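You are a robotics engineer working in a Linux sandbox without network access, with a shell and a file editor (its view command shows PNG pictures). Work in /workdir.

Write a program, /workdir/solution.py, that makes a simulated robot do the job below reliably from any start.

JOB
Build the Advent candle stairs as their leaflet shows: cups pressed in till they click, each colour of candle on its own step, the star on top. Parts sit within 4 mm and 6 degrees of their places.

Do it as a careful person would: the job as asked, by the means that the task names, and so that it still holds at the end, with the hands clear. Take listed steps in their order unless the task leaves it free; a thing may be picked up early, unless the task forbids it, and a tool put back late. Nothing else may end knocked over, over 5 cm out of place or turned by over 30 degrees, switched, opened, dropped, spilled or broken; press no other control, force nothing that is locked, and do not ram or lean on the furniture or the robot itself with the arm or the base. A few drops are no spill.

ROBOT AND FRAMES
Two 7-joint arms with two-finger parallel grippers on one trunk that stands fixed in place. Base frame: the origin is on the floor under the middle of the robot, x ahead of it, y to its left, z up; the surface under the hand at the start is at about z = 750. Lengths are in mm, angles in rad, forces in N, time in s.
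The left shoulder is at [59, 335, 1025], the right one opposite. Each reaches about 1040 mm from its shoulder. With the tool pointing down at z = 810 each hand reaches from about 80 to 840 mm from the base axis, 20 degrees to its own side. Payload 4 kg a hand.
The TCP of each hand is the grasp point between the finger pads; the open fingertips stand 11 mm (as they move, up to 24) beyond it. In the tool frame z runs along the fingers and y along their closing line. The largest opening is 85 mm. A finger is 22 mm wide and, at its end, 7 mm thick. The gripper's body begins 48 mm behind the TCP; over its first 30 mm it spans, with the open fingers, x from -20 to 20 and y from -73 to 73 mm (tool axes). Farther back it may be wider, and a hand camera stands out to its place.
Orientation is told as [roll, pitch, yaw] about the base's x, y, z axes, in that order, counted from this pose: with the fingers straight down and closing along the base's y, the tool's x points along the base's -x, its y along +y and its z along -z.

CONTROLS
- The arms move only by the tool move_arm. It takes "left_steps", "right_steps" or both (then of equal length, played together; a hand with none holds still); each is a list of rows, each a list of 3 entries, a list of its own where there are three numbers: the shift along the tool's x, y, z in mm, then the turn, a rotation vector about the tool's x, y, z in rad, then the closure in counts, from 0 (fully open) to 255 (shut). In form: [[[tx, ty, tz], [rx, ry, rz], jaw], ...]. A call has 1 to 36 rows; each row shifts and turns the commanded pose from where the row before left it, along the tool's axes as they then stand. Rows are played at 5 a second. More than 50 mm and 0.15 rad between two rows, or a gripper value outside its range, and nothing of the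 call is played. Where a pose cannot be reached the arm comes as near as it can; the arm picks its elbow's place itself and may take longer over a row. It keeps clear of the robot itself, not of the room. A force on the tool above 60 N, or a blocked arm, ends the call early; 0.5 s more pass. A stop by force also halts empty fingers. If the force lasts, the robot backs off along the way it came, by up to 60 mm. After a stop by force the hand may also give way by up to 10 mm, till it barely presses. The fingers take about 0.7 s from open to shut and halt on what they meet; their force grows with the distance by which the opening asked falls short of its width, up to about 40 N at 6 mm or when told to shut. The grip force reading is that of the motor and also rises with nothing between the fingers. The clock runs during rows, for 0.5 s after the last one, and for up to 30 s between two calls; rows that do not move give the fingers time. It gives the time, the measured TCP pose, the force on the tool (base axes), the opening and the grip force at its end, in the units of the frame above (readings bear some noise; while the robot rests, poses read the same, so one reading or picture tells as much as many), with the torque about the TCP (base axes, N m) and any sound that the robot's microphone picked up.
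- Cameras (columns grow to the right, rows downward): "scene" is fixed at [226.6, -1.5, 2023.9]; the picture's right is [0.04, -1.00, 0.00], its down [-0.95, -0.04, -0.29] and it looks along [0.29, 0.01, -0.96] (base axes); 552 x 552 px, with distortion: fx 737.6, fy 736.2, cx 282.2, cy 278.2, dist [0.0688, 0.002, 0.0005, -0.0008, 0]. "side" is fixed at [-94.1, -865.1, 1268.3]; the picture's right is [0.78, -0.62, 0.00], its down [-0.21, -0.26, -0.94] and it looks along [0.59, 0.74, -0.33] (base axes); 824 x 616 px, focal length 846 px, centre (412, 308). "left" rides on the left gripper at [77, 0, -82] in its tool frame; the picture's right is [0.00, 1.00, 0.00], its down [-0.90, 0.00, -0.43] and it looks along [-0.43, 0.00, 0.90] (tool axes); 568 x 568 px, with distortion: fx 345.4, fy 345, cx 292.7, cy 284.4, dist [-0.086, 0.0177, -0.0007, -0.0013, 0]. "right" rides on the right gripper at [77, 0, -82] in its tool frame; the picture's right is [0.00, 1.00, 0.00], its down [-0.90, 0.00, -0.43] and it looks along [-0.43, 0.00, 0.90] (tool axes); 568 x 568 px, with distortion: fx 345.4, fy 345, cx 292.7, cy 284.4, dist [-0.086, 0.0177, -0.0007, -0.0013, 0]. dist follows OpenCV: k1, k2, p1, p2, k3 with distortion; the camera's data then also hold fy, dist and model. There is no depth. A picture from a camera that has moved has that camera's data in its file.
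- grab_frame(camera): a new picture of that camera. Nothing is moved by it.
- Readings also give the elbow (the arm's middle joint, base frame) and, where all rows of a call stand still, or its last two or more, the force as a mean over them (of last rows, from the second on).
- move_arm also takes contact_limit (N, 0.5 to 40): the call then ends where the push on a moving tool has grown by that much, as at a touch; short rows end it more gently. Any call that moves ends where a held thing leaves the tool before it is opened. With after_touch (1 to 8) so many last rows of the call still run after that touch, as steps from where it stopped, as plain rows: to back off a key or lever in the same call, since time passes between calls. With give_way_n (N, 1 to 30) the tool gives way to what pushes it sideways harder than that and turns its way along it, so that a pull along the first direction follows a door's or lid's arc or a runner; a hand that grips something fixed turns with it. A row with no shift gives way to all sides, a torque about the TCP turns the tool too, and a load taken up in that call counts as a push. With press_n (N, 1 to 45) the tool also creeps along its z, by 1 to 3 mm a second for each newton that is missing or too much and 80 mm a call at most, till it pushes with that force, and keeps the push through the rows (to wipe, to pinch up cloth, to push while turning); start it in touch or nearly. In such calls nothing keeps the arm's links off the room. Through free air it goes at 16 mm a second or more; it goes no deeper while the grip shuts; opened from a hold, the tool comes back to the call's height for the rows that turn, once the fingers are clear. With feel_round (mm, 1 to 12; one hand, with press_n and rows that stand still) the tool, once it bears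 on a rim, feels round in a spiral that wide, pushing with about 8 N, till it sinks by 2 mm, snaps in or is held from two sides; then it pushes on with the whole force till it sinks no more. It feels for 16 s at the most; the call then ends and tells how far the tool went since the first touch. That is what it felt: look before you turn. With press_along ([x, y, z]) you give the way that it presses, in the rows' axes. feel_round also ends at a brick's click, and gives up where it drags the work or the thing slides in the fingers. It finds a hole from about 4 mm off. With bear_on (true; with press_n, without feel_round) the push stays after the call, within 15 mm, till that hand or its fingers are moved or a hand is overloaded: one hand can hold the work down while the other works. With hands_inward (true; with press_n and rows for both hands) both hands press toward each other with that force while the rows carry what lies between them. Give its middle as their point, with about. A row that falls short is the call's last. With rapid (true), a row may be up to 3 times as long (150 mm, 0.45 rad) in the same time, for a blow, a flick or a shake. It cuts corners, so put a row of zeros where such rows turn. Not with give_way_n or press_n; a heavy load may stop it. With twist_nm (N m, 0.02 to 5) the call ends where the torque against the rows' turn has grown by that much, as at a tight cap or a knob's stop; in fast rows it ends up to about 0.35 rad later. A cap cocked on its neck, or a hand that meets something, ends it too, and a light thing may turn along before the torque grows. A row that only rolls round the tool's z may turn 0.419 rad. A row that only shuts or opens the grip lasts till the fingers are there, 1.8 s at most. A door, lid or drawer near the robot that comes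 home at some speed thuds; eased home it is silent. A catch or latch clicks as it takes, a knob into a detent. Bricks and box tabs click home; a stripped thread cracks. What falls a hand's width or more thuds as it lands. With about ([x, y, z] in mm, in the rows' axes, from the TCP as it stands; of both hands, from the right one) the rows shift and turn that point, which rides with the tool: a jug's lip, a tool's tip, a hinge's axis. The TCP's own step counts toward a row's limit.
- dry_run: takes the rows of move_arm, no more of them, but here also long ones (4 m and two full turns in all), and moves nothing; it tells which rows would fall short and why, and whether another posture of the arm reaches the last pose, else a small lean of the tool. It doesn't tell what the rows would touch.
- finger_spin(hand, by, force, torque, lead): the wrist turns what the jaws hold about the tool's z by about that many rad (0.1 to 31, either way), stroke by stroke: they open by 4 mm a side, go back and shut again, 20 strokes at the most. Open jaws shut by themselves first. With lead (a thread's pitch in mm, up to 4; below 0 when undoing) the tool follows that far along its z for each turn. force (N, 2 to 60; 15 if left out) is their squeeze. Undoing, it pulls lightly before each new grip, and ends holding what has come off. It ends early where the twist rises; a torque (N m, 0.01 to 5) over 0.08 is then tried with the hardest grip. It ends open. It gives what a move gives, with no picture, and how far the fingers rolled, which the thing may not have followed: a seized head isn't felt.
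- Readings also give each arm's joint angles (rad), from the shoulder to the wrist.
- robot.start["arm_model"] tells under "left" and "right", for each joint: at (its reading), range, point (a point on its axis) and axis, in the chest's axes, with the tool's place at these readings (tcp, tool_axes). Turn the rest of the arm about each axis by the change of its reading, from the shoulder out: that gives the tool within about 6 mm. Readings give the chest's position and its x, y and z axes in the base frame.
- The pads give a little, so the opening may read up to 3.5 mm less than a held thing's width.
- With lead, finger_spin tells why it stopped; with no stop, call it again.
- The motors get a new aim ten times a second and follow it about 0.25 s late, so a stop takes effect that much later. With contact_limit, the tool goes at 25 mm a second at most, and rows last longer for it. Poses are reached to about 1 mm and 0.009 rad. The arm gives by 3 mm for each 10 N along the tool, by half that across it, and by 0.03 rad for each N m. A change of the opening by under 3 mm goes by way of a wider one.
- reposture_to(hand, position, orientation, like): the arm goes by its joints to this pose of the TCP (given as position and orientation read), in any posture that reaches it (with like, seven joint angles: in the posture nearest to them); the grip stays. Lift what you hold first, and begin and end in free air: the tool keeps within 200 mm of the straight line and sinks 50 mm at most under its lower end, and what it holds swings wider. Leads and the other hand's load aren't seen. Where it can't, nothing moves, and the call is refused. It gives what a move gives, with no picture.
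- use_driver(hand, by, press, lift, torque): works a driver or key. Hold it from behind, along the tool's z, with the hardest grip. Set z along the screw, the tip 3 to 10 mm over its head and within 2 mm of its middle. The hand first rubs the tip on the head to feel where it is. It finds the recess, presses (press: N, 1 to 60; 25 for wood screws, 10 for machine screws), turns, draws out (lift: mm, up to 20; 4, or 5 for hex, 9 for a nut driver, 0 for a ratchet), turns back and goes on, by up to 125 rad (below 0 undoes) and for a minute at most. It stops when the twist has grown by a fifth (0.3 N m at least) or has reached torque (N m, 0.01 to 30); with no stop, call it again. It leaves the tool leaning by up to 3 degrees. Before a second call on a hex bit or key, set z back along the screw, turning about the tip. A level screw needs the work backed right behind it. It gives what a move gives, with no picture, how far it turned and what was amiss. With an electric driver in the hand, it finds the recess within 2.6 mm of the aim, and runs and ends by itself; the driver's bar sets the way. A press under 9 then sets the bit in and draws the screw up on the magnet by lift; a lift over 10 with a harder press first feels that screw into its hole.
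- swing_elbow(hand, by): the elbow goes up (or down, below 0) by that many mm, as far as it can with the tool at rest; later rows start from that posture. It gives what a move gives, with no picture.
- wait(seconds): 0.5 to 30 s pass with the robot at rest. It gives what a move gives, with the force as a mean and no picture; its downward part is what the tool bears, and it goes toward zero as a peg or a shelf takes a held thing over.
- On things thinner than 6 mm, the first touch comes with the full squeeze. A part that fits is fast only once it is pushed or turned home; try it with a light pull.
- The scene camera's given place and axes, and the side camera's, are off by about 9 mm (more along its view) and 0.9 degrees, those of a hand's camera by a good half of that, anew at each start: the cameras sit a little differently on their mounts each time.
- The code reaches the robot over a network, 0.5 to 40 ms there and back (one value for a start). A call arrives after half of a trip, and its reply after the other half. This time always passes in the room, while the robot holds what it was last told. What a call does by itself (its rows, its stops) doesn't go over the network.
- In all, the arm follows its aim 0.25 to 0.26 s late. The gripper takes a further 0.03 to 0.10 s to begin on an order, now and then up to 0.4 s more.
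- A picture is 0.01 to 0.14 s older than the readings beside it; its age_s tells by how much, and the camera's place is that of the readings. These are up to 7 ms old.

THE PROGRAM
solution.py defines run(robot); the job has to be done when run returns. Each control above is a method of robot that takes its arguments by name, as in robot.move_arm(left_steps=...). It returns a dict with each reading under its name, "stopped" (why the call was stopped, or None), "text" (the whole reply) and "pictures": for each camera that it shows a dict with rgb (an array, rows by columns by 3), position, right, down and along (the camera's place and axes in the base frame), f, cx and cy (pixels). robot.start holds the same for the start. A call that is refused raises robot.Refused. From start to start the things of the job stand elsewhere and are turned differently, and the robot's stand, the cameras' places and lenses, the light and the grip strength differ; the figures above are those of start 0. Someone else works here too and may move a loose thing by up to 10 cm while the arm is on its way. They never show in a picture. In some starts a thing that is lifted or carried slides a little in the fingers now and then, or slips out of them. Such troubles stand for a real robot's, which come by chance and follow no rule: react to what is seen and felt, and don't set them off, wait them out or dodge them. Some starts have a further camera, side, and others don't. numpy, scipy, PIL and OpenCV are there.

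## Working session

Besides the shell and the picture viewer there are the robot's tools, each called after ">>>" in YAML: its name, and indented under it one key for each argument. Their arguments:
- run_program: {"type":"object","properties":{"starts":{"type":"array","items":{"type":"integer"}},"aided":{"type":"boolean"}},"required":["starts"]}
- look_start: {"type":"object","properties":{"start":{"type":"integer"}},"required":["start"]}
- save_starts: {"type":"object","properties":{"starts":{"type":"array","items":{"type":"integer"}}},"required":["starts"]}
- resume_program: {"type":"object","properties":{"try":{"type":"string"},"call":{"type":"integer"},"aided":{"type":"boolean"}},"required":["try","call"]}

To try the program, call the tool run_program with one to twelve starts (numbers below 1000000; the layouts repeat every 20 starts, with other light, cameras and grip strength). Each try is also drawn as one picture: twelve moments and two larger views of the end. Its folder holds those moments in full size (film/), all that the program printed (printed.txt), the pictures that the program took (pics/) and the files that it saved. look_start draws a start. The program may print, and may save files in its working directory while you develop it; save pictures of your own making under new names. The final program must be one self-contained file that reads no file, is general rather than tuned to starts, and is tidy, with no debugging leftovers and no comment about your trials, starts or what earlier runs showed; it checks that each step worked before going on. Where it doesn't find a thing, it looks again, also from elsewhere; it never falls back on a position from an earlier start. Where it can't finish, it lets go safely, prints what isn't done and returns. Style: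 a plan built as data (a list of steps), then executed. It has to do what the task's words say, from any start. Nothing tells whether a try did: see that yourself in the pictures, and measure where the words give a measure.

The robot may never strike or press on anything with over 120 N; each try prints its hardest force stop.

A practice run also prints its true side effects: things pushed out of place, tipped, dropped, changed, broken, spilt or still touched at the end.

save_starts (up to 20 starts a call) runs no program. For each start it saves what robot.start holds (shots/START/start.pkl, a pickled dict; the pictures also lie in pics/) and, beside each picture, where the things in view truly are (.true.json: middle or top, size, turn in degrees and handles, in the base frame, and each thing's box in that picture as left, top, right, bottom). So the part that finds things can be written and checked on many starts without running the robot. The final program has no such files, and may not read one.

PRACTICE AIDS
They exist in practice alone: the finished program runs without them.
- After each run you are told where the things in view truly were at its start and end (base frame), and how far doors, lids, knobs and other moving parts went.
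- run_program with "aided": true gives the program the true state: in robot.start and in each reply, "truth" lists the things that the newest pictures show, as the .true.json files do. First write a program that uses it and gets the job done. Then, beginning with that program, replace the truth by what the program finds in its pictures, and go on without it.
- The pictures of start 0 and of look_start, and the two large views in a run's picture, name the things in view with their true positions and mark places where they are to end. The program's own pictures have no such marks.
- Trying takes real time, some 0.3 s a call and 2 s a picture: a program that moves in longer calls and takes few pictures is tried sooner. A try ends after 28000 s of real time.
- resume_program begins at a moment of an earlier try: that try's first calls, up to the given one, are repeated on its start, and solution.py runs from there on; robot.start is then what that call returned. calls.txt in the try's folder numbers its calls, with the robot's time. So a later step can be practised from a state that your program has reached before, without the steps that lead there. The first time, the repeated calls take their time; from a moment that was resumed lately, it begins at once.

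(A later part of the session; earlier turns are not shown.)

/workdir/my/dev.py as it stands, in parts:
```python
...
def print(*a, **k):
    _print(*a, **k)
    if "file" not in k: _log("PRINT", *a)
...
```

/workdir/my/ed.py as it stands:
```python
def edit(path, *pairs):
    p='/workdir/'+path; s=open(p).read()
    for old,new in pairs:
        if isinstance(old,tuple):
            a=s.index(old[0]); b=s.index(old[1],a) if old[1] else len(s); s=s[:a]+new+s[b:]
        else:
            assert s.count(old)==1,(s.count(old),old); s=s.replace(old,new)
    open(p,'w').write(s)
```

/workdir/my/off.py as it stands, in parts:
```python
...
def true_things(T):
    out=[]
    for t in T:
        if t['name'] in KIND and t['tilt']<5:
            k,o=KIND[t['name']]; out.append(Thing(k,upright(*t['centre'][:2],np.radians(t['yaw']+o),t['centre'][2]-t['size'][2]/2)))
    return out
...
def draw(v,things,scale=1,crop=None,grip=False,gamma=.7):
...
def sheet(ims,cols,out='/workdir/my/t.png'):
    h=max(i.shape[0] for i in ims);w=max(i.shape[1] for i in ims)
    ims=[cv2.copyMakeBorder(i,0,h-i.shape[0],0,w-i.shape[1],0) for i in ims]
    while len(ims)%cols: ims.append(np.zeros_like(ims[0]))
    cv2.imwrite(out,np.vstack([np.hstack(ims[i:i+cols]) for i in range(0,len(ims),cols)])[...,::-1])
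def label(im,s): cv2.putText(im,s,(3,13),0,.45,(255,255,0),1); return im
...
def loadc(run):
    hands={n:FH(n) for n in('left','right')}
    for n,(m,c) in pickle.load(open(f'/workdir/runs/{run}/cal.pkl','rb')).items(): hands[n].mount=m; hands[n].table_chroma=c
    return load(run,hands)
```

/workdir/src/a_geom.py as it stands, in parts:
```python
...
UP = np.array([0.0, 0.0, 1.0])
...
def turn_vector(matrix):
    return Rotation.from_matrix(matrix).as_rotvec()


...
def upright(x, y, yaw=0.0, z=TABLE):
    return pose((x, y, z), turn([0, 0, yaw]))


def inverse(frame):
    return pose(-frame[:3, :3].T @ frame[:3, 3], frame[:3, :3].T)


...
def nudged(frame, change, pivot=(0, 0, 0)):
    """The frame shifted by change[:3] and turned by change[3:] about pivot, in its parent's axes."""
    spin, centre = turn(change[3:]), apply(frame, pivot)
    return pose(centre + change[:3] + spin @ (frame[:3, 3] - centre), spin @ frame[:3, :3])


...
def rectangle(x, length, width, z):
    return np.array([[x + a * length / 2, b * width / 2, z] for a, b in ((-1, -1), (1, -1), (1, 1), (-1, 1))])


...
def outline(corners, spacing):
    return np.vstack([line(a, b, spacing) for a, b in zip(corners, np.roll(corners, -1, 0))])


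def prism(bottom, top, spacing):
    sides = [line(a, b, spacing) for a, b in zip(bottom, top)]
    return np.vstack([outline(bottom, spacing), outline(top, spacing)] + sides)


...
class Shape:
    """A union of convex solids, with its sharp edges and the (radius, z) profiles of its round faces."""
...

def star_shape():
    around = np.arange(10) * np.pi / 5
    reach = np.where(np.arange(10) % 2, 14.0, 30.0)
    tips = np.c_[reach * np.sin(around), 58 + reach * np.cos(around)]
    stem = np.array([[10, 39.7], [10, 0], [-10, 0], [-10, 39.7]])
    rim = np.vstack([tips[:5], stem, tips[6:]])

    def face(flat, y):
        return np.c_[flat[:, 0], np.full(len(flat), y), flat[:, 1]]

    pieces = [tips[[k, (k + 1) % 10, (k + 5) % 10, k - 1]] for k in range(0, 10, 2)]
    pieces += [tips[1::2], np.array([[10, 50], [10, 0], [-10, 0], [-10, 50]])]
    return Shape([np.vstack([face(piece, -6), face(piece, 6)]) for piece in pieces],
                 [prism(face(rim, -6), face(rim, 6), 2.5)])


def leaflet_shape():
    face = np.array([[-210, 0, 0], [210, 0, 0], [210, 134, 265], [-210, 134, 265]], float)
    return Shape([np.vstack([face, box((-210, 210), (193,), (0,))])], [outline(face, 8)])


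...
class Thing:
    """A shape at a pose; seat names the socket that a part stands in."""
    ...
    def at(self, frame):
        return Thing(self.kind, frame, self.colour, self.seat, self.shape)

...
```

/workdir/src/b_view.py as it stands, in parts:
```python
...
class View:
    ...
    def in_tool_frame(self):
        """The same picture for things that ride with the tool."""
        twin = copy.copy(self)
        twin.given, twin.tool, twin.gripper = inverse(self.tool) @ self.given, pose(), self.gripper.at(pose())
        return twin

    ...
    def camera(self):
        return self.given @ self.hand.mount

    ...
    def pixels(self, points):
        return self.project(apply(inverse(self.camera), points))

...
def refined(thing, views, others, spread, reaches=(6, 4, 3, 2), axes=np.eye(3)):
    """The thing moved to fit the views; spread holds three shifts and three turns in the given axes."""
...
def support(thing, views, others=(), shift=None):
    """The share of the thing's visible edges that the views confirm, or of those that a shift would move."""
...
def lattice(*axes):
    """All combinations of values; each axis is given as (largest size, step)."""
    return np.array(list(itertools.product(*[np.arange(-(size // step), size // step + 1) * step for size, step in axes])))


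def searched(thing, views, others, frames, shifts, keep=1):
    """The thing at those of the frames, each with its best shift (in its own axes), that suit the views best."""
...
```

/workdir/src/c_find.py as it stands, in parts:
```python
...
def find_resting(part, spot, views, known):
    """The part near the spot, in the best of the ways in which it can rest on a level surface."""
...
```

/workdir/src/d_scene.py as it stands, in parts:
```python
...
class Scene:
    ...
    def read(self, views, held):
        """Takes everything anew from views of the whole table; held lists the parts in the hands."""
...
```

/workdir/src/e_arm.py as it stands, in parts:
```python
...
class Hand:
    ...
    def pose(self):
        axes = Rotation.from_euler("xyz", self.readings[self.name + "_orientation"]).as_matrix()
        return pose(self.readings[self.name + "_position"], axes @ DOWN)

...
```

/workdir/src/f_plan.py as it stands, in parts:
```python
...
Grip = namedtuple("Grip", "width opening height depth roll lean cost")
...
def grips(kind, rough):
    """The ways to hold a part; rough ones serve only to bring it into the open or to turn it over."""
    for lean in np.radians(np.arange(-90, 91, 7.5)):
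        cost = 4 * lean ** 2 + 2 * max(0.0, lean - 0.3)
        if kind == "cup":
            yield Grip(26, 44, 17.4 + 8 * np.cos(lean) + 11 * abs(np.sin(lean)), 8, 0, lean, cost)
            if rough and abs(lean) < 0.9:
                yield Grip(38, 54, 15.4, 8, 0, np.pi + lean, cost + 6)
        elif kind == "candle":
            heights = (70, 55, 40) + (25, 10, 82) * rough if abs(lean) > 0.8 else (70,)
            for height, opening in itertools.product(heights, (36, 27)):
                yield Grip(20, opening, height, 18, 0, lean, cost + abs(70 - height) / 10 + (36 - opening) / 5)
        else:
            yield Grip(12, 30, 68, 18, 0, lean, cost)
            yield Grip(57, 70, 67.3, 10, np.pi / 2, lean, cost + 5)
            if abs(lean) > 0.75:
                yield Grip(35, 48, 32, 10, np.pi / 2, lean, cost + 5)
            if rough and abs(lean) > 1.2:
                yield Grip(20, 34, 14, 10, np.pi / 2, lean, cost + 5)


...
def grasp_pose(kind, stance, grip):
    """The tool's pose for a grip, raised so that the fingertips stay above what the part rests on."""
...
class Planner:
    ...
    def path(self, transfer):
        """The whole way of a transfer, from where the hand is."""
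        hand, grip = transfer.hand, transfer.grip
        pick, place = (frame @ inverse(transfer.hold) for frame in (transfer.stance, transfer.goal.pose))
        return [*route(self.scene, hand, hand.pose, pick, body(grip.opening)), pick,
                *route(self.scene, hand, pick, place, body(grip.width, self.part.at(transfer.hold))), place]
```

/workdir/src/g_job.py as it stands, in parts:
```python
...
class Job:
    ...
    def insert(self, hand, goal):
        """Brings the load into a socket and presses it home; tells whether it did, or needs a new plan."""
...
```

View /workdir/my/t.png

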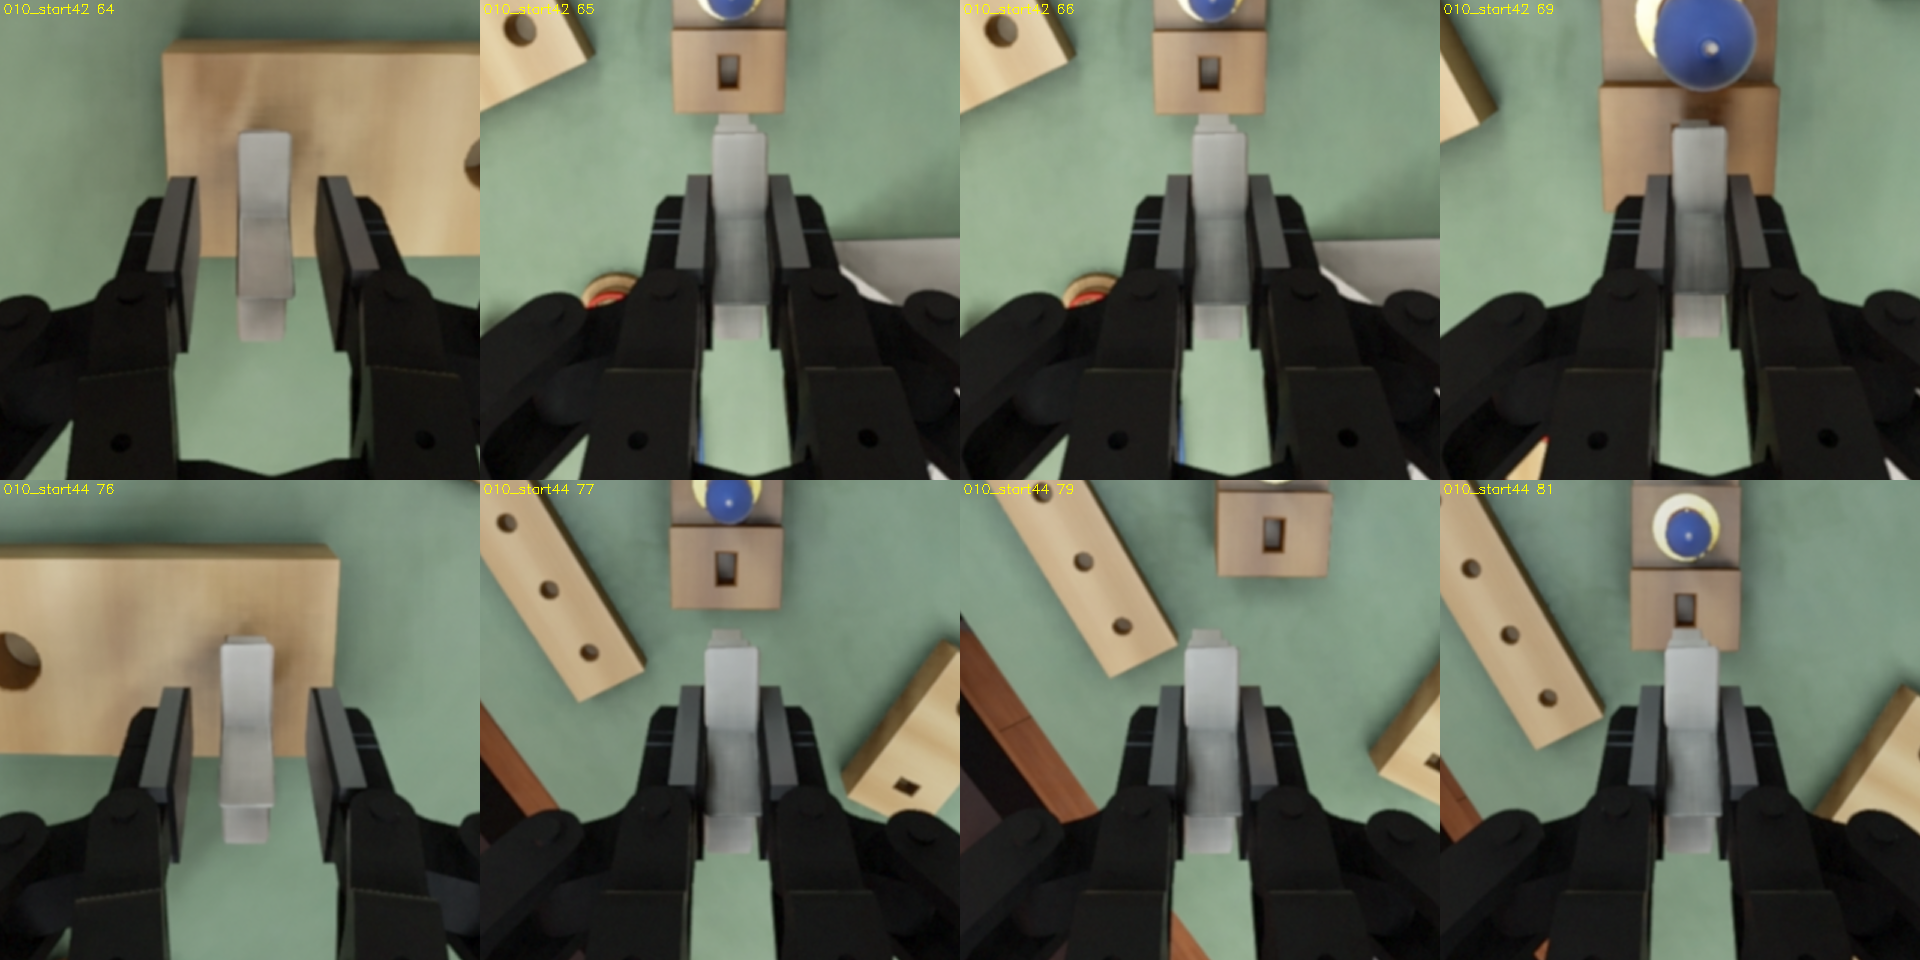

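```bash
cd /workdir; cat > my/t.py <<'E'
exec(open('/workdir/my/off.py').read())
ims=[]
for run,i0,i in (('010_start42',64,65),('010_start44',76,77),('010_start45',75,76),('007_start31',62,65)):
    hands,V=loadc(run)
    v0=V[i0]
    t=[t for t in true_things(v0.truth) if t.kind=='star'][0]
    t=refined(t,[v0],[],[0.7,0.7,0.2,0.015,0.015,0.01],(3,2))
    v=V[i]; T=[t for t in v.truth if t['name']=='wooden star'][0]; print(T)
    star=Thing('star',upright(*T['centre'][:2],np.radians(T['yaw']),T['centre'][2]-44))
    star=refined(star,[v],[],[0.7,0.7,0.7,0.015,0.03,0.01],(3,2))
    print(support(star,[v]), inverse(v.tool)@star.pose)
    ims.append(label(draw(v,[star],5,(255,265,345,445)),f'{run} {i}'))
sheet(ims,4)
E
python3 my/t.py
```

```text
{'name': 'wooden star', 'centre': [532.0, -279.0, 982.0], 'size': [57.0, 12.0, 88.0], 'yaw': -90.0, 'tilt': 3, 'foot_top_z': [936.0, 1027.0]}
0.328409485722711 [[-0.99  0.    0.12 -7.41]
 [ 0.    1.    0.01 -0.33]
 [-0.12  0.01 -0.99 74.61]
 [ 0.    0.    0.    1.  ]]
{'name': 'wooden star', 'centre': [478.0, -89.0, 983.0], 'size': [57.0, 12.0, 88.0], 'yaw': 62.0, 'tilt': 1, 'foot_top_z': [939.0, 1028.0]}
0.39740976013423773 [[ 0.99  0.    0.13 -9.48]
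 [ 0.   -1.   -0.01  0.14]
 [ 0.13  0.01 -0.99 73.18]
 [ 0.    0.    0.    1.  ]]Traceback (most recent call last):
  File "/workdir/my/t.py", line 6, in <module>
    t=[t for t in true_things(v0.truth) if t.kind=='star'][0]
      ~~~~~~~~~~~~~~~~~~~~~~~~~~~~~~~~~~~~~~~~~~~~~~~~~~~~^^^
IndexError: list index out of range
```

View /workdir/my/t.png

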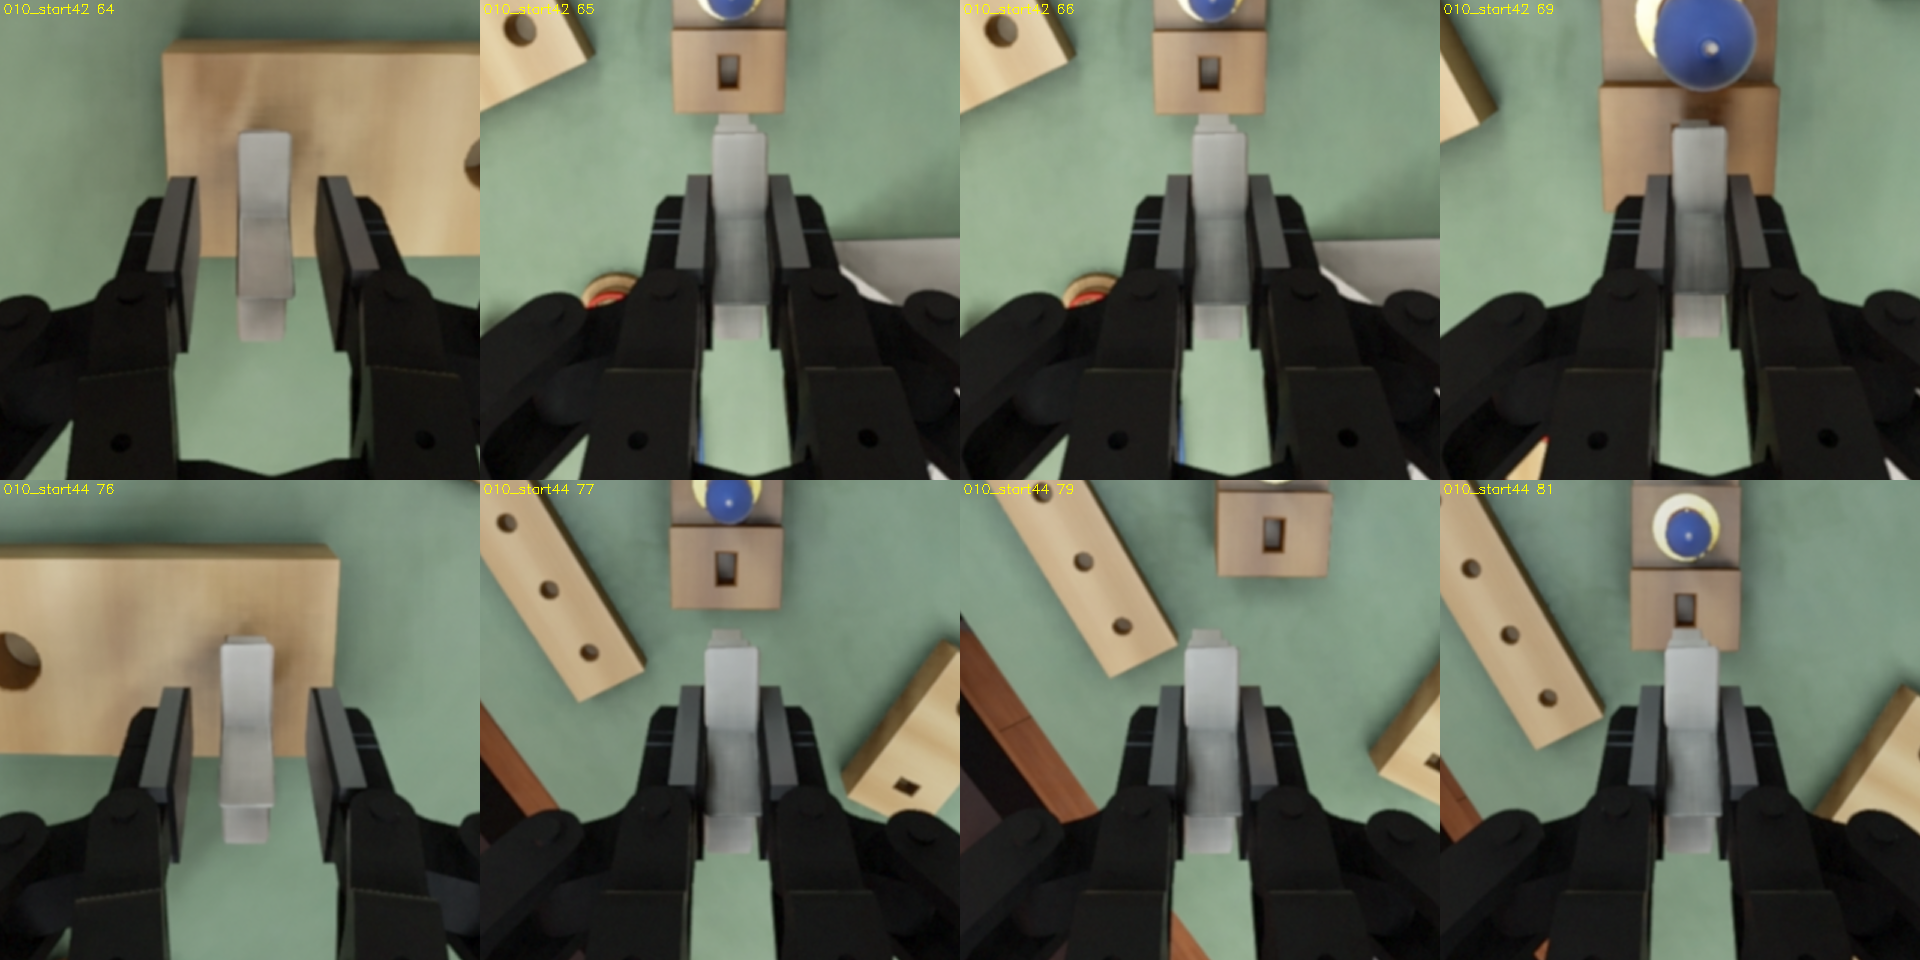

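```bash
cd /workdir; cat > my/t.py <<'E'
exec(open('/workdir/my/off.py').read())
ims=[]
for run,i in (('010_start42',65),('010_start44',77),('010_start45',76),('007_start31',65)):
    hands,V=loadc(run)
    v=V[i]; T=[t for t in v.truth if t['name']=='wooden star'][0]; print(T)
    star=Thing('star',upright(*T['centre'][:2],np.radians(T['yaw']),T['centre'][2]-44))
    star=refined(star,[v],[],[0.7,0.7,0.7,0.015,0.03,0.01],(3,2))
    print(support(star,[v]))
    ims.append(label(draw(v,[star],5,(255,265,345,445)),f'{run} {i}'))
sheet(ims,4)
E
python3 my/t.py
```

```text
{'name': 'wooden star', 'centre': [532.0, -279.0, 982.0], 'size': [57.0, 12.0, 88.0], 'yaw': -90.0, 'tilt': 3, 'foot_top_z': [936.0, 1027.0]}
0.328409485722711
{'name': 'wooden star', 'centre': [478.0, -89.0, 983.0], 'size': [57.0, 12.0, 88.0], 'yaw': 62.0, 'tilt': 1, 'foot_top_z': [939.0, 1028.0]}
0.39740976013423773
{'name': 'wooden star', 'centre': [451.0, 18.0, 1008.0], 'size': [57.0, 12.0, 88.0], 'yaw': 77.0, 'tilt': 0, 'foot_top_z': [964.0, 1052.0]}
0.4297414087985937
{'name': 'wooden star', 'centre': [519.0, 77.0, 871.0], 'size': [57.0, 12.0, 88.0], 'yaw': -75.0, 'tilt': 1, 'foot_top_z': [827.0, 916.0]}
0.2501745831121343
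```

View /workdir/my/t.png

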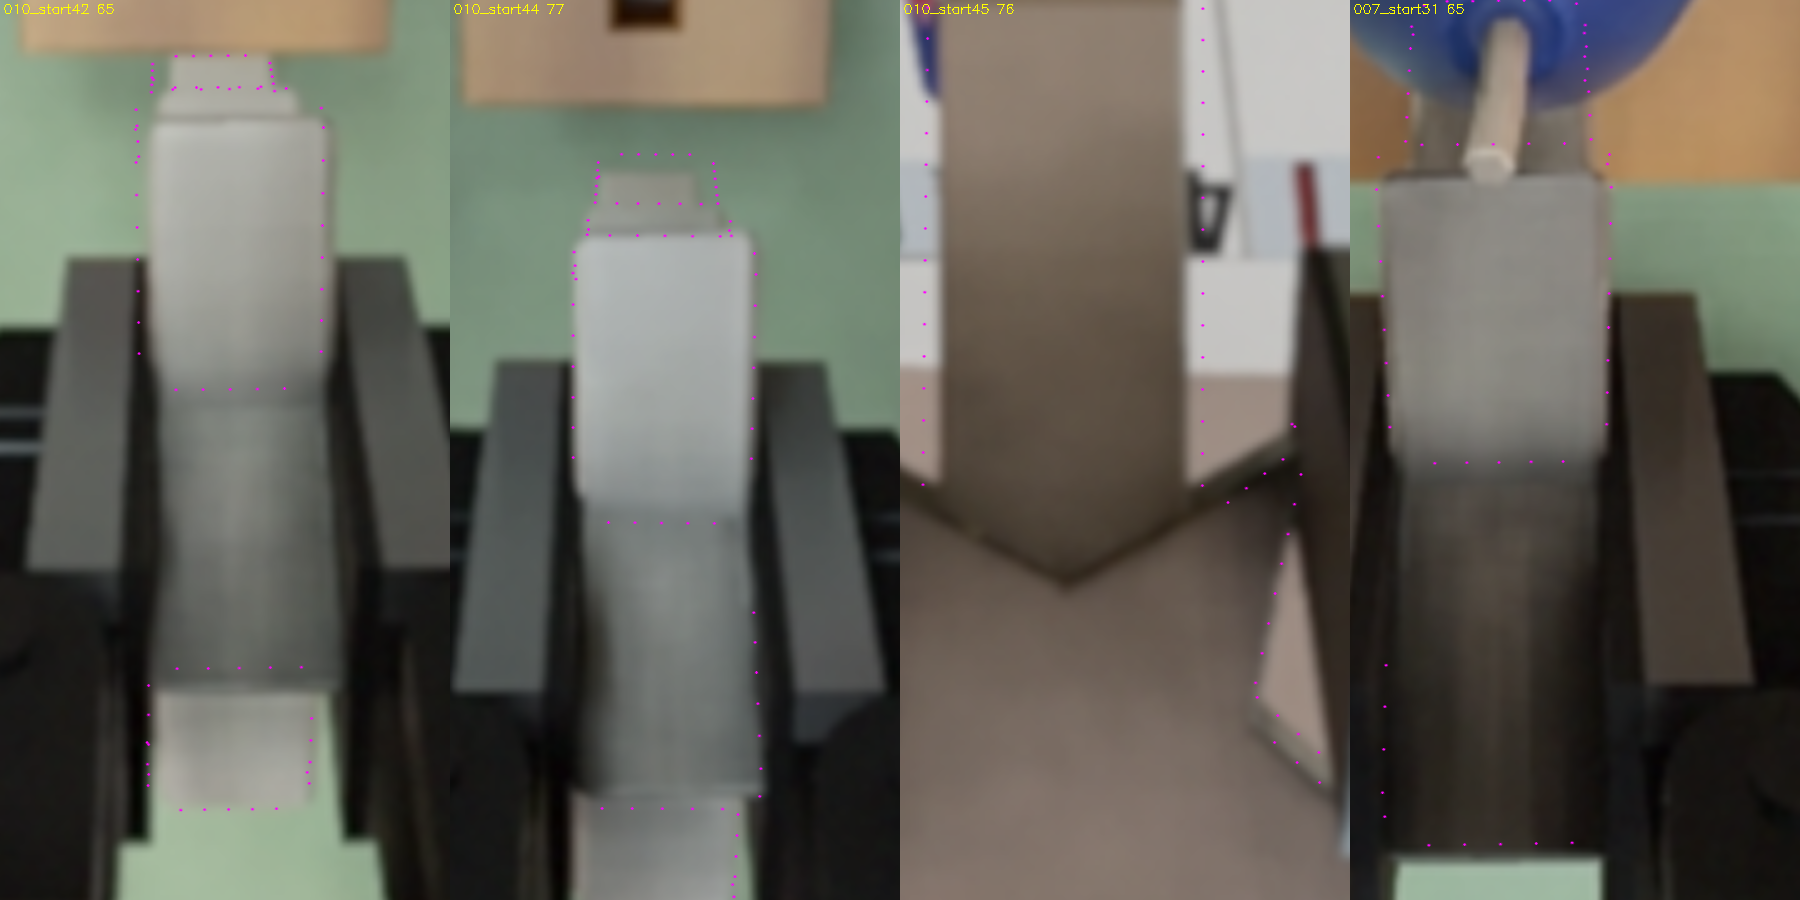

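```bash
cd /workdir; cat > my/t.py <<'E'
exec(open('/workdir/my/off.py').read())
ims=[]
for run,i in (('010_start42',113),('010_start42',114),('010_start45',76),('010_start45',74)):
    hands,V=loadc(run)
    v=V[i]; T=[t for t in v.truth if t['name']=='wooden star'][0]; print(T)
    c=v.pixels(np.array(T['centre'])); h=int(62*345/np.linalg.norm(v.camera[:3,3]-T['centre']))
    ims.append(label(cv2.resize(draw(v,[],1,(int(c[0])-h,int(c[1])-h,int(c[0])+h,int(c[1])+h)),(800,800),interpolation=cv2.INTER_CUBIC),f'{run} {i}'))
sheet(ims,2)
E
python3 my/t.py
```

```text
{'name': 'wooden star', 'centre': [618.0, -367.0, 756.0], 'size': [57.0, 12.0, 88.0], 'yaw': -124.0, 'tilt': 90, 'foot_top_z': [750.0, 762.0]}
{'name': 'wooden star', 'centre': [618.0, -367.0, 756.0], 'size': [57.0, 12.0, 88.0], 'yaw': -124.0, 'tilt': 90, 'foot_top_z': [750.0, 762.0]}
{'name': 'wooden star', 'centre': [451.0, 18.0, 1008.0], 'size': [57.0, 12.0, 88.0], 'yaw': 77.0, 'tilt': 0, 'foot_top_z': [964.0, 1052.0]}
{'name': 'wooden star', 'centre': [511.0, -241.0, 756.0], 'size': [57.0, 12.0, 88.0], 'yaw': -76.0, 'tilt': 90, 'foot_top_z': [750.0, 762.0]}
```

View /workdir/my/t.png

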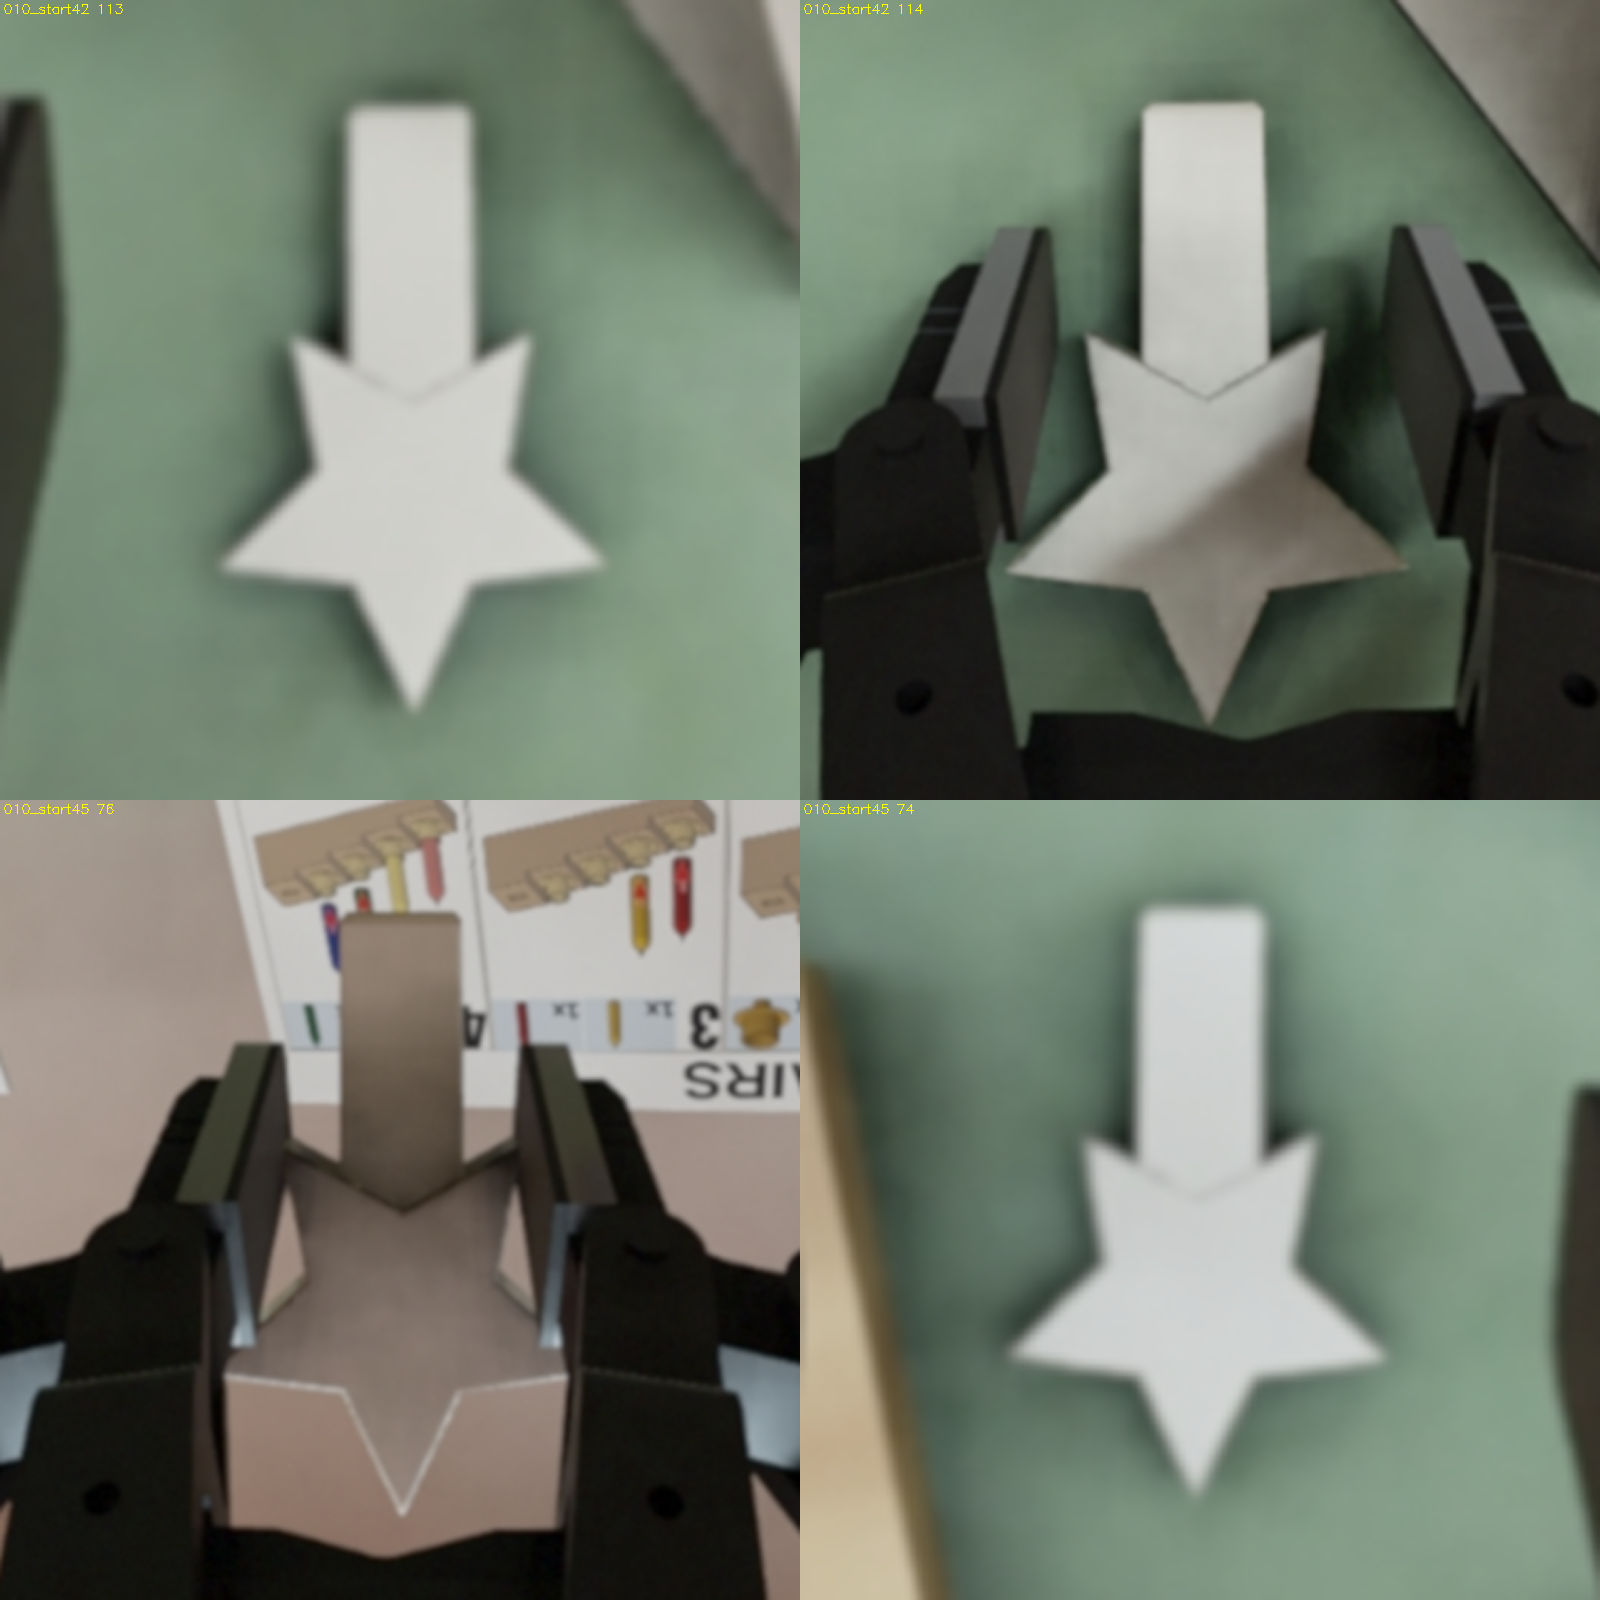

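```bash
cd /workdir; cat > my/t.py <<'E'
exec(open('/workdir/my/off.py').read())
def shape(w=9,t=5,c=1.2,R=30,r=14,H=6,zc=58):
    around = np.arange(10) * np.pi / 5
    reach = np.where(np.arange(10) % 2, r, R)
    tips = np.c_[reach * np.sin(around), zc + reach * np.cos(around)]
    def face(flat, y): return np.c_[flat[:, 0], np.full(len(flat), y), flat[:, 1]]
    pieces = [tips[[k, (k + 1) % 10, (k + 5) % 10, k - 1]] for k in range(0, 10, 2)]+[tips[1::2]]
    solids=[np.vstack([face(piece, -H), face(piece, H)]) for piece in pieces]
    foot,neck,top=rectangle(0,2*(w-c),2*(t-c),0),rectangle(0,2*w,2*t,c),rectangle(0,2*w,2*t,46)
    solids.append(np.vstack([foot,neck,top]))
    return Shape(solids,[prism(face(tips,-H),face(tips,H),1.5),prism(neck,top,1.5),outline(foot,1.5)])
cases=[]
for run,idx in (('010_start42',(113,114,115,66,67)),('010_start45',(74,75,76,77,78)),('010_start44',(77,78,79)),('010_start54',(73,)),('007_start38',(70,)),('007_start32',(67,))):
    hands,V=loadc(run)
    for i in idx:
        v=V[i]; T=[t for t in v.truth if t['name']=='wooden star'][0]; c=np.array(T['centre'])
        if T['tilt']>80: st=find_resting(Thing('star',pose()),c,[v],[]) if v.tag!='see_load' else None
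        else: st=Thing('star',upright(*c[:2],np.radians(T['yaw']),c[2]-44))
        if st is None: continue
        st=Thing('star',st.pose,shape=shape())
        st=refined(st,[v],[],[1,1,1,0.04,0.04,0.02],(7,5,4,3,2,2))
        print(run,i,round(support(st,[v]),2),st.middle-c,np.degrees(st.tilt).round(1),T['tilt']); cases.append((v,st))
p=dict(w=9,t=5,c=1.2,R=30,r=14,H=6,zc=58)
def score(p):
    s=shape(**p); tot=[]
    for v,st in cases:
        q=refined(Thing('star',st.pose,shape=s),[v],[],[1,1,1,0.02,0.02,0.02],(3,2))
        tot.append(support(q,[v]))
    return np.mean(tot)
for k,vals in (('w',(8.5,8.75,9,9.25,9.5)),('t',(4.5,4.75,5,5.25,5.5)),('c',(.5,1,1.5,2)),('R',(29.5,30,30.5)),('r',(13.5,14,14.5)),('H',(5.7,6,6.3)),('zc',(57,57.5,58,58.5))):
    sc=[score({**p,k:x}) for x in vals]; print(k,vals,np.round(sc,3).tolist()); p[k]=vals[int(np.argmax(sc))]
print(p)
E
python3 my/t.py
```

```text
010_start42 113 0.76 [-0.25 -0.62  1.01] 90.1 90
010_start42 114 0.64 [ 0.07 -0.84  0.98] 89.3 90
010_start42 66 0.58 [ 0.57 -0.15 -0.36] 2.6 3
010_start42 67 0.27 [ 0.41  1.24 -0.57] 1.1 3
010_start45 74 0.71 [0.15 1.23 0.95] 90.1 90
010_start45 75 0.65 [-0.2   0.72  0.14] 91.5 90
010_start45 76 0.61 [ 1.78 -0.6   0.97] 3.3 0
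010_start45 77 0.62 [ 1.83 -0.62  0.96] 3.1 0
010_start45 78 0.63 [ 1.15 -0.61  0.58] 0.9 0
010_start44 77 0.51 [-0.75 -0.55 -0.28] 0.6 1
010_start44 78 0.52 [-0.74 -0.53 -0.23] 0.7 1
010_start44 79 0.51 [-0.45 -0.63 -0.48] 1.0 1
010_start54 73 0.69 [ 0.28  0.58 -1.02] 0.2 0
007_start38 70 0.65 [-0.58  0.15 -0.67] 1.1 1
007_start32 67 0.61 [-0.31 -0.51 -0.1 ] 0.1 0
w (8.5, 8.75, 9, 9.25, 9.5) [0.565, 0.595, 0.615, 0.612, 0.594]
t (4.5, 4.75, 5, 5.25, 5.5) [0.609, 0.612, 0.615, 0.611, 0.603]
c (0.5, 1, 1.5, 2) [0.627, 0.619, 0.611, 0.606]
R (29.5, 30, 30.5) [0.626, 0.627, 0.603]
r (13.5, 14, 14.5) [0.6, 0.627, 0.632]
H (5.7, 6, 6.3) [0.611, 0.632, 0.596]
zc (57, 57.5, 58, 58.5) [0.609, 0.621, 0.632, 0.628]
{'w': 9, 't': 5, 'c': 0.5, 'R': 30, 'r': 14.5, 'H': 6, 'zc': 58}
```

```bash
cd /workdir; python3 - <<'E'
import sys; sys.path.insert(0,'my')
from ed import edit
edit('src/a_geom.py',(("def star_shape():","def leaflet_shape"),'''def star_shape():
    around = np.arange(10) * np.pi / 5
    reach = np.where(np.arange(10) % 2, 14.3, 30.0)
    front, back = (np.c_[reach * np.sin(around), np.full(10, y), 58 + reach * np.cos(around)] for y in (-6, 6))
    pieces = [[k, (k + 1) % 10, (k + 5) % 10, k - 1] for k in range(0, 10, 2)] + [[1, 3, 5, 7, 9]]
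    foot, neck = rectangle(0, 18, 10, 0.5), rectangle(0, 18, 10, 46)
    return Shape([np.vstack([front[piece], back[piece]]) for piece in pieces] + [np.vstack([foot - UP / 2, neck])],
                 [prism(front, back, 2.5), prism(foot, neck, 2.5)])


'''))
edit('src/f_plan.py',("Grip(20, 34, 14,","Grip(18, 32, 14,"))
E
cat > my/t.py <<'E'
exec(open('/workdir/my/off.py').read())
import re
for run,i,meas,lean,grip in (('010_start42',65,(66,67,68),7.5,0),('010_start44',77,(78,79,80),7.5,0),('010_start54',73,(),None,0),('007_start38',70,(),None,0),('007_start32',67,(),None,0),('007_start31',63,(),None,0),('007_start33',77,(),None,0),('010_start41',70,(),None,0)):
    hands,V=loadc(run); v=V[i]
    L=[l for l in open(f'runs/{run}/log.txt') if 'PLAN star' in l][0]; lean=float(re.search(r'lean (-?\d+)',L)[1]); lean=round(lean/7.5)*7.5
    g=Grip(12,30,68,18,0,np.radians(lean),0); hold=inverse(grasp_pose('star',upright(0,0,0),g))@upright(0,0,0)
    load_=Thing('star',hold)
    T=[t for t in v.truth if t['name']=='wooden star'][0]; c=np.array(T['centre'])
    def rep(name,t,views):
        w=t.at(v.tool@t.pose); print(f'   {name:6} sup {support(t,views):.2f} err(tool) {(w.middle-c)@v.tool[:3,:3]} swivel {np.degrees(turn_vector(t.pose[:3,:3]@hold[:3,:3].T))} foot {t.pose[:3,3]-hold[:3,3]}')
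    print(run,'lean',lean,'true tilt',T['tilt'])
    views=[v.in_tool_frame()]
    rep('nom',load_,views)
    kept=refined(load_, views, [], [0.5, 0.4, 0.6, 0.008, 0.012, 0.004], (3, 2)); rep('kept',kept,views)
    for views in ([views[0]],[V[k].in_tool_frame() for k in meas]):
        if not views: continue
        t0=time.time()
        frames = [nudged(hold, np.r_[0, 0, 0, 0, swivel, 0], (0,0,68)) for swivel in lattice((0.5, 0.025))[:, 0]]
        shifts = (lattice((6, .75), (0, 1), (12, .75)) + [0, 0, 8]) @ hold[:3, :3]
        trials = [refined(trial, views, [], [3, 0.5, 3, 0.01, 0.05, 0.01], (3, 2, 2)) for trial in searched(load_, views, [], frames, shifts, keep=8)]
        trials.sort(key=lambda t:-support(t,views))
        for t in trials[:1]+[t for t in trials if np.linalg.norm((t.pose-trials[0].pose)[:3,3])>2][:1]: rep(f'm{len(views)}',t,views)
E
python3 my/t.py
```

```text
010_start42 lean 7.5 true tilt 3
   nom    sup 0.24 err(tool) [-0.91  0.39 -0.98] swivel [0. 0. 0.] foot [0. 0. 0.]
   kept   sup 0.33 err(tool) [-1.3   0.42 -1.09] swivel [ 0.12 -0.02 -0.03] foot [-0.41 -0.06 -0.11]
   m1     sup 0.51 err(tool) [-1.7   0.83  2.25] swivel [0.07 3.37 0.37] foot [1.78 0.36 3.49]
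   m1     sup 0.49 err(tool) [-3.91  0.78 -0.54] swivel [ 0.16 -2.46  0.46] foot [-4.87  0.22  0.15]
   m3     sup 0.49 err(tool) [-0.54  0.85  0.54] swivel [-0.15  2.82 -0.06] foot [2.52 0.58 1.74]
   m3     sup 0.44 err(tool) [-3.73  0.78  0.14] swivel [ 0.5  -1.39  0.33] foot [-3.88 -0.02  0.96]
010_start44 lean 0.0 true tilt 1
   nom    sup 0.14 err(tool) [3.41 0.19 0.18] swivel [0. 0. 0.] foot [0. 0. 0.]
   kept   sup 0.20 err(tool) [ 3.31 -0.    0.11] swivel [-0.07  0.09 -0.01] foot [-0.03 -0.14 -0.07]
   m1     sup 0.49 err(tool) [-1.26 -0.3   0.57] swivel [ 0.43 -8.19 -0.04] foot [-10.93  -0.81  -0.06]
   m1     sup 0.43 err(tool) [-5.74 -0.05 -2.53] swivel [ -0.17 -18.24  -0.14] foot [-22.92  -0.1   -4.92]
   m3     sup 0.49 err(tool) [-1.23 -0.22  0.46] swivel [ 0.4  -8.22  0.13] foot [-10.93  -0.72  -0.18]
   m3     sup 0.36 err(tool) [-6.09 -0.05  4.43] swivel [ -0.1  -12.23   0.15] foot [-18.82  -0.18   3.25]
010_start54 lean 15.0 true tilt 0
   nom    sup 0.35 err(tool) [ 0.05 -0.11 -0.62] swivel [0. 0. 0.] foot [0. 0. 0.]
   kept   sup 0.59 err(tool) [ 0.16 -0.44 -0.41] swivel [-0.12 -0.37 -0.  ] foot [-0.17 -0.24  0.14]
   m1     sup 0.71 err(tool) [-2.65 -0.39  2.51] swivel [ 0.12 -1.22 -0.15] foot [-3.6  -0.34  2.88]
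   m1     sup 0.69 err(tool) [-2.44 -0.37  3.69] swivel [ 0.27  0.37 -0.23] foot [-2.22 -0.41  4.39]
007_start38 lean 0.0 true tilt 1
   nom    sup 0.32 err(tool) [ 0.75 -0.15 -1.31] swivel [0. 0. 0.] foot [0. 0. 0.]
   kept   sup 0.52 err(tool) [ 0.89 -0.42 -0.91] swivel [-0.3   0.54 -0.01] foot [ 0.56 -0.05  0.4 ]
   m1     sup 0.62 err(tool) [-0.01 -0.45  0.91] swivel [-0.4   0.85  0.16] foot [-0.1  -0.    2.21]
   m1     sup 0.51 err(tool) [-5.11 -0.68 -3.3 ] swivel [  0.28 -10.68  -0.01] foot [-14.01  -0.74  -2.75]
007_start32 lean 7.5 true tilt 0
   nom    sup 0.35 err(tool) [-0.74  0.1   0.14] swivel [0. 0. 0.] foot [0. 0. 0.]
   kept   sup 0.56 err(tool) [-0.77 -0.39  0.25] swivel [ 0.22 -0.13 -0.04] foot [-0.12 -0.65  0.09]
   m1     sup 0.57 err(tool) [-1.03 -0.35  0.6 ] swivel [ 0.24 -0.13 -0.2 ] foot [-0.39 -0.61  0.44]
   m1     sup 0.43 err(tool) [-4.35  0.    3.41] swivel [-0.03 -2.11 -0.05] foot [-5.21 -0.07  3.03]
007_start31 lean -7.5 true tilt 1
   nom    sup 0.51 err(tool) [-1.05 -0.15 -0.23] swivel [0. 0. 0.] foot [0. 0. 0.]
   kept   sup 0.63 err(tool) [-0.75 -0.25  0.06] swivel [ 0.24  0.03 -0.02] foot [ 0.33 -0.29  0.28]
   m1     sup 0.70 err(tool) [-1.5  -0.25  1.83] swivel [ 0.25  0.23 -0.09] foot [-0.27 -0.3   2.04]
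   m1     sup 0.55 err(tool) [-0.1  -0.23 -1.49] swivel [ 0.16 -3.68 -0.03] foot [-1.86 -0.2  -0.98]
007_start33 lean 7.5 true tilt 1
   nom    sup 0.21 err(tool) [ 0.39  0.18 -5.76] swivel [0. 0. 0.] foot [0. 0. 0.]
   kept   sup 0.35 err(tool) [ 0.25 -0.26 -5.92] swivel [-0.04  0.04 -0.03] foot [-0.12 -0.41 -0.16]
   m1     sup 0.66 err(tool) [-1.58 -0.4   1.74] swivel [-0.44 -0.49  0.27] foot [-2.35 -0.28  7.45]
   m1     sup 0.51 err(tool) [ 2.61 -0.21 -1.52] swivel [ 0.19 -3.82 -0.15] foot [-0.68 -0.52  3.76]
010_start41 lean 15.0 true tilt 1
   nom    sup 0.37 err(tool) [ 0.05 -0.1  -0.32] swivel [0. 0. 0.] foot [0. 0. 0.]
   kept   sup 0.42 err(tool) [ 0.14 -0.08  0.11] swivel [-0.03  0.24  0.06] foot [0.26 0.04 0.48]
   m1     sup 0.59 err(tool) [-2.65 -0.17  2.36] swivel [-0.03 -2.3  -0.  ] foot [-4.4  -0.04  2.19]
   m1     sup 0.59 err(tool) [-1.32 -0.15  1.39] swivel [-0.07 -0.88  0.16] foot [-2.02 -0.03  1.53]
```

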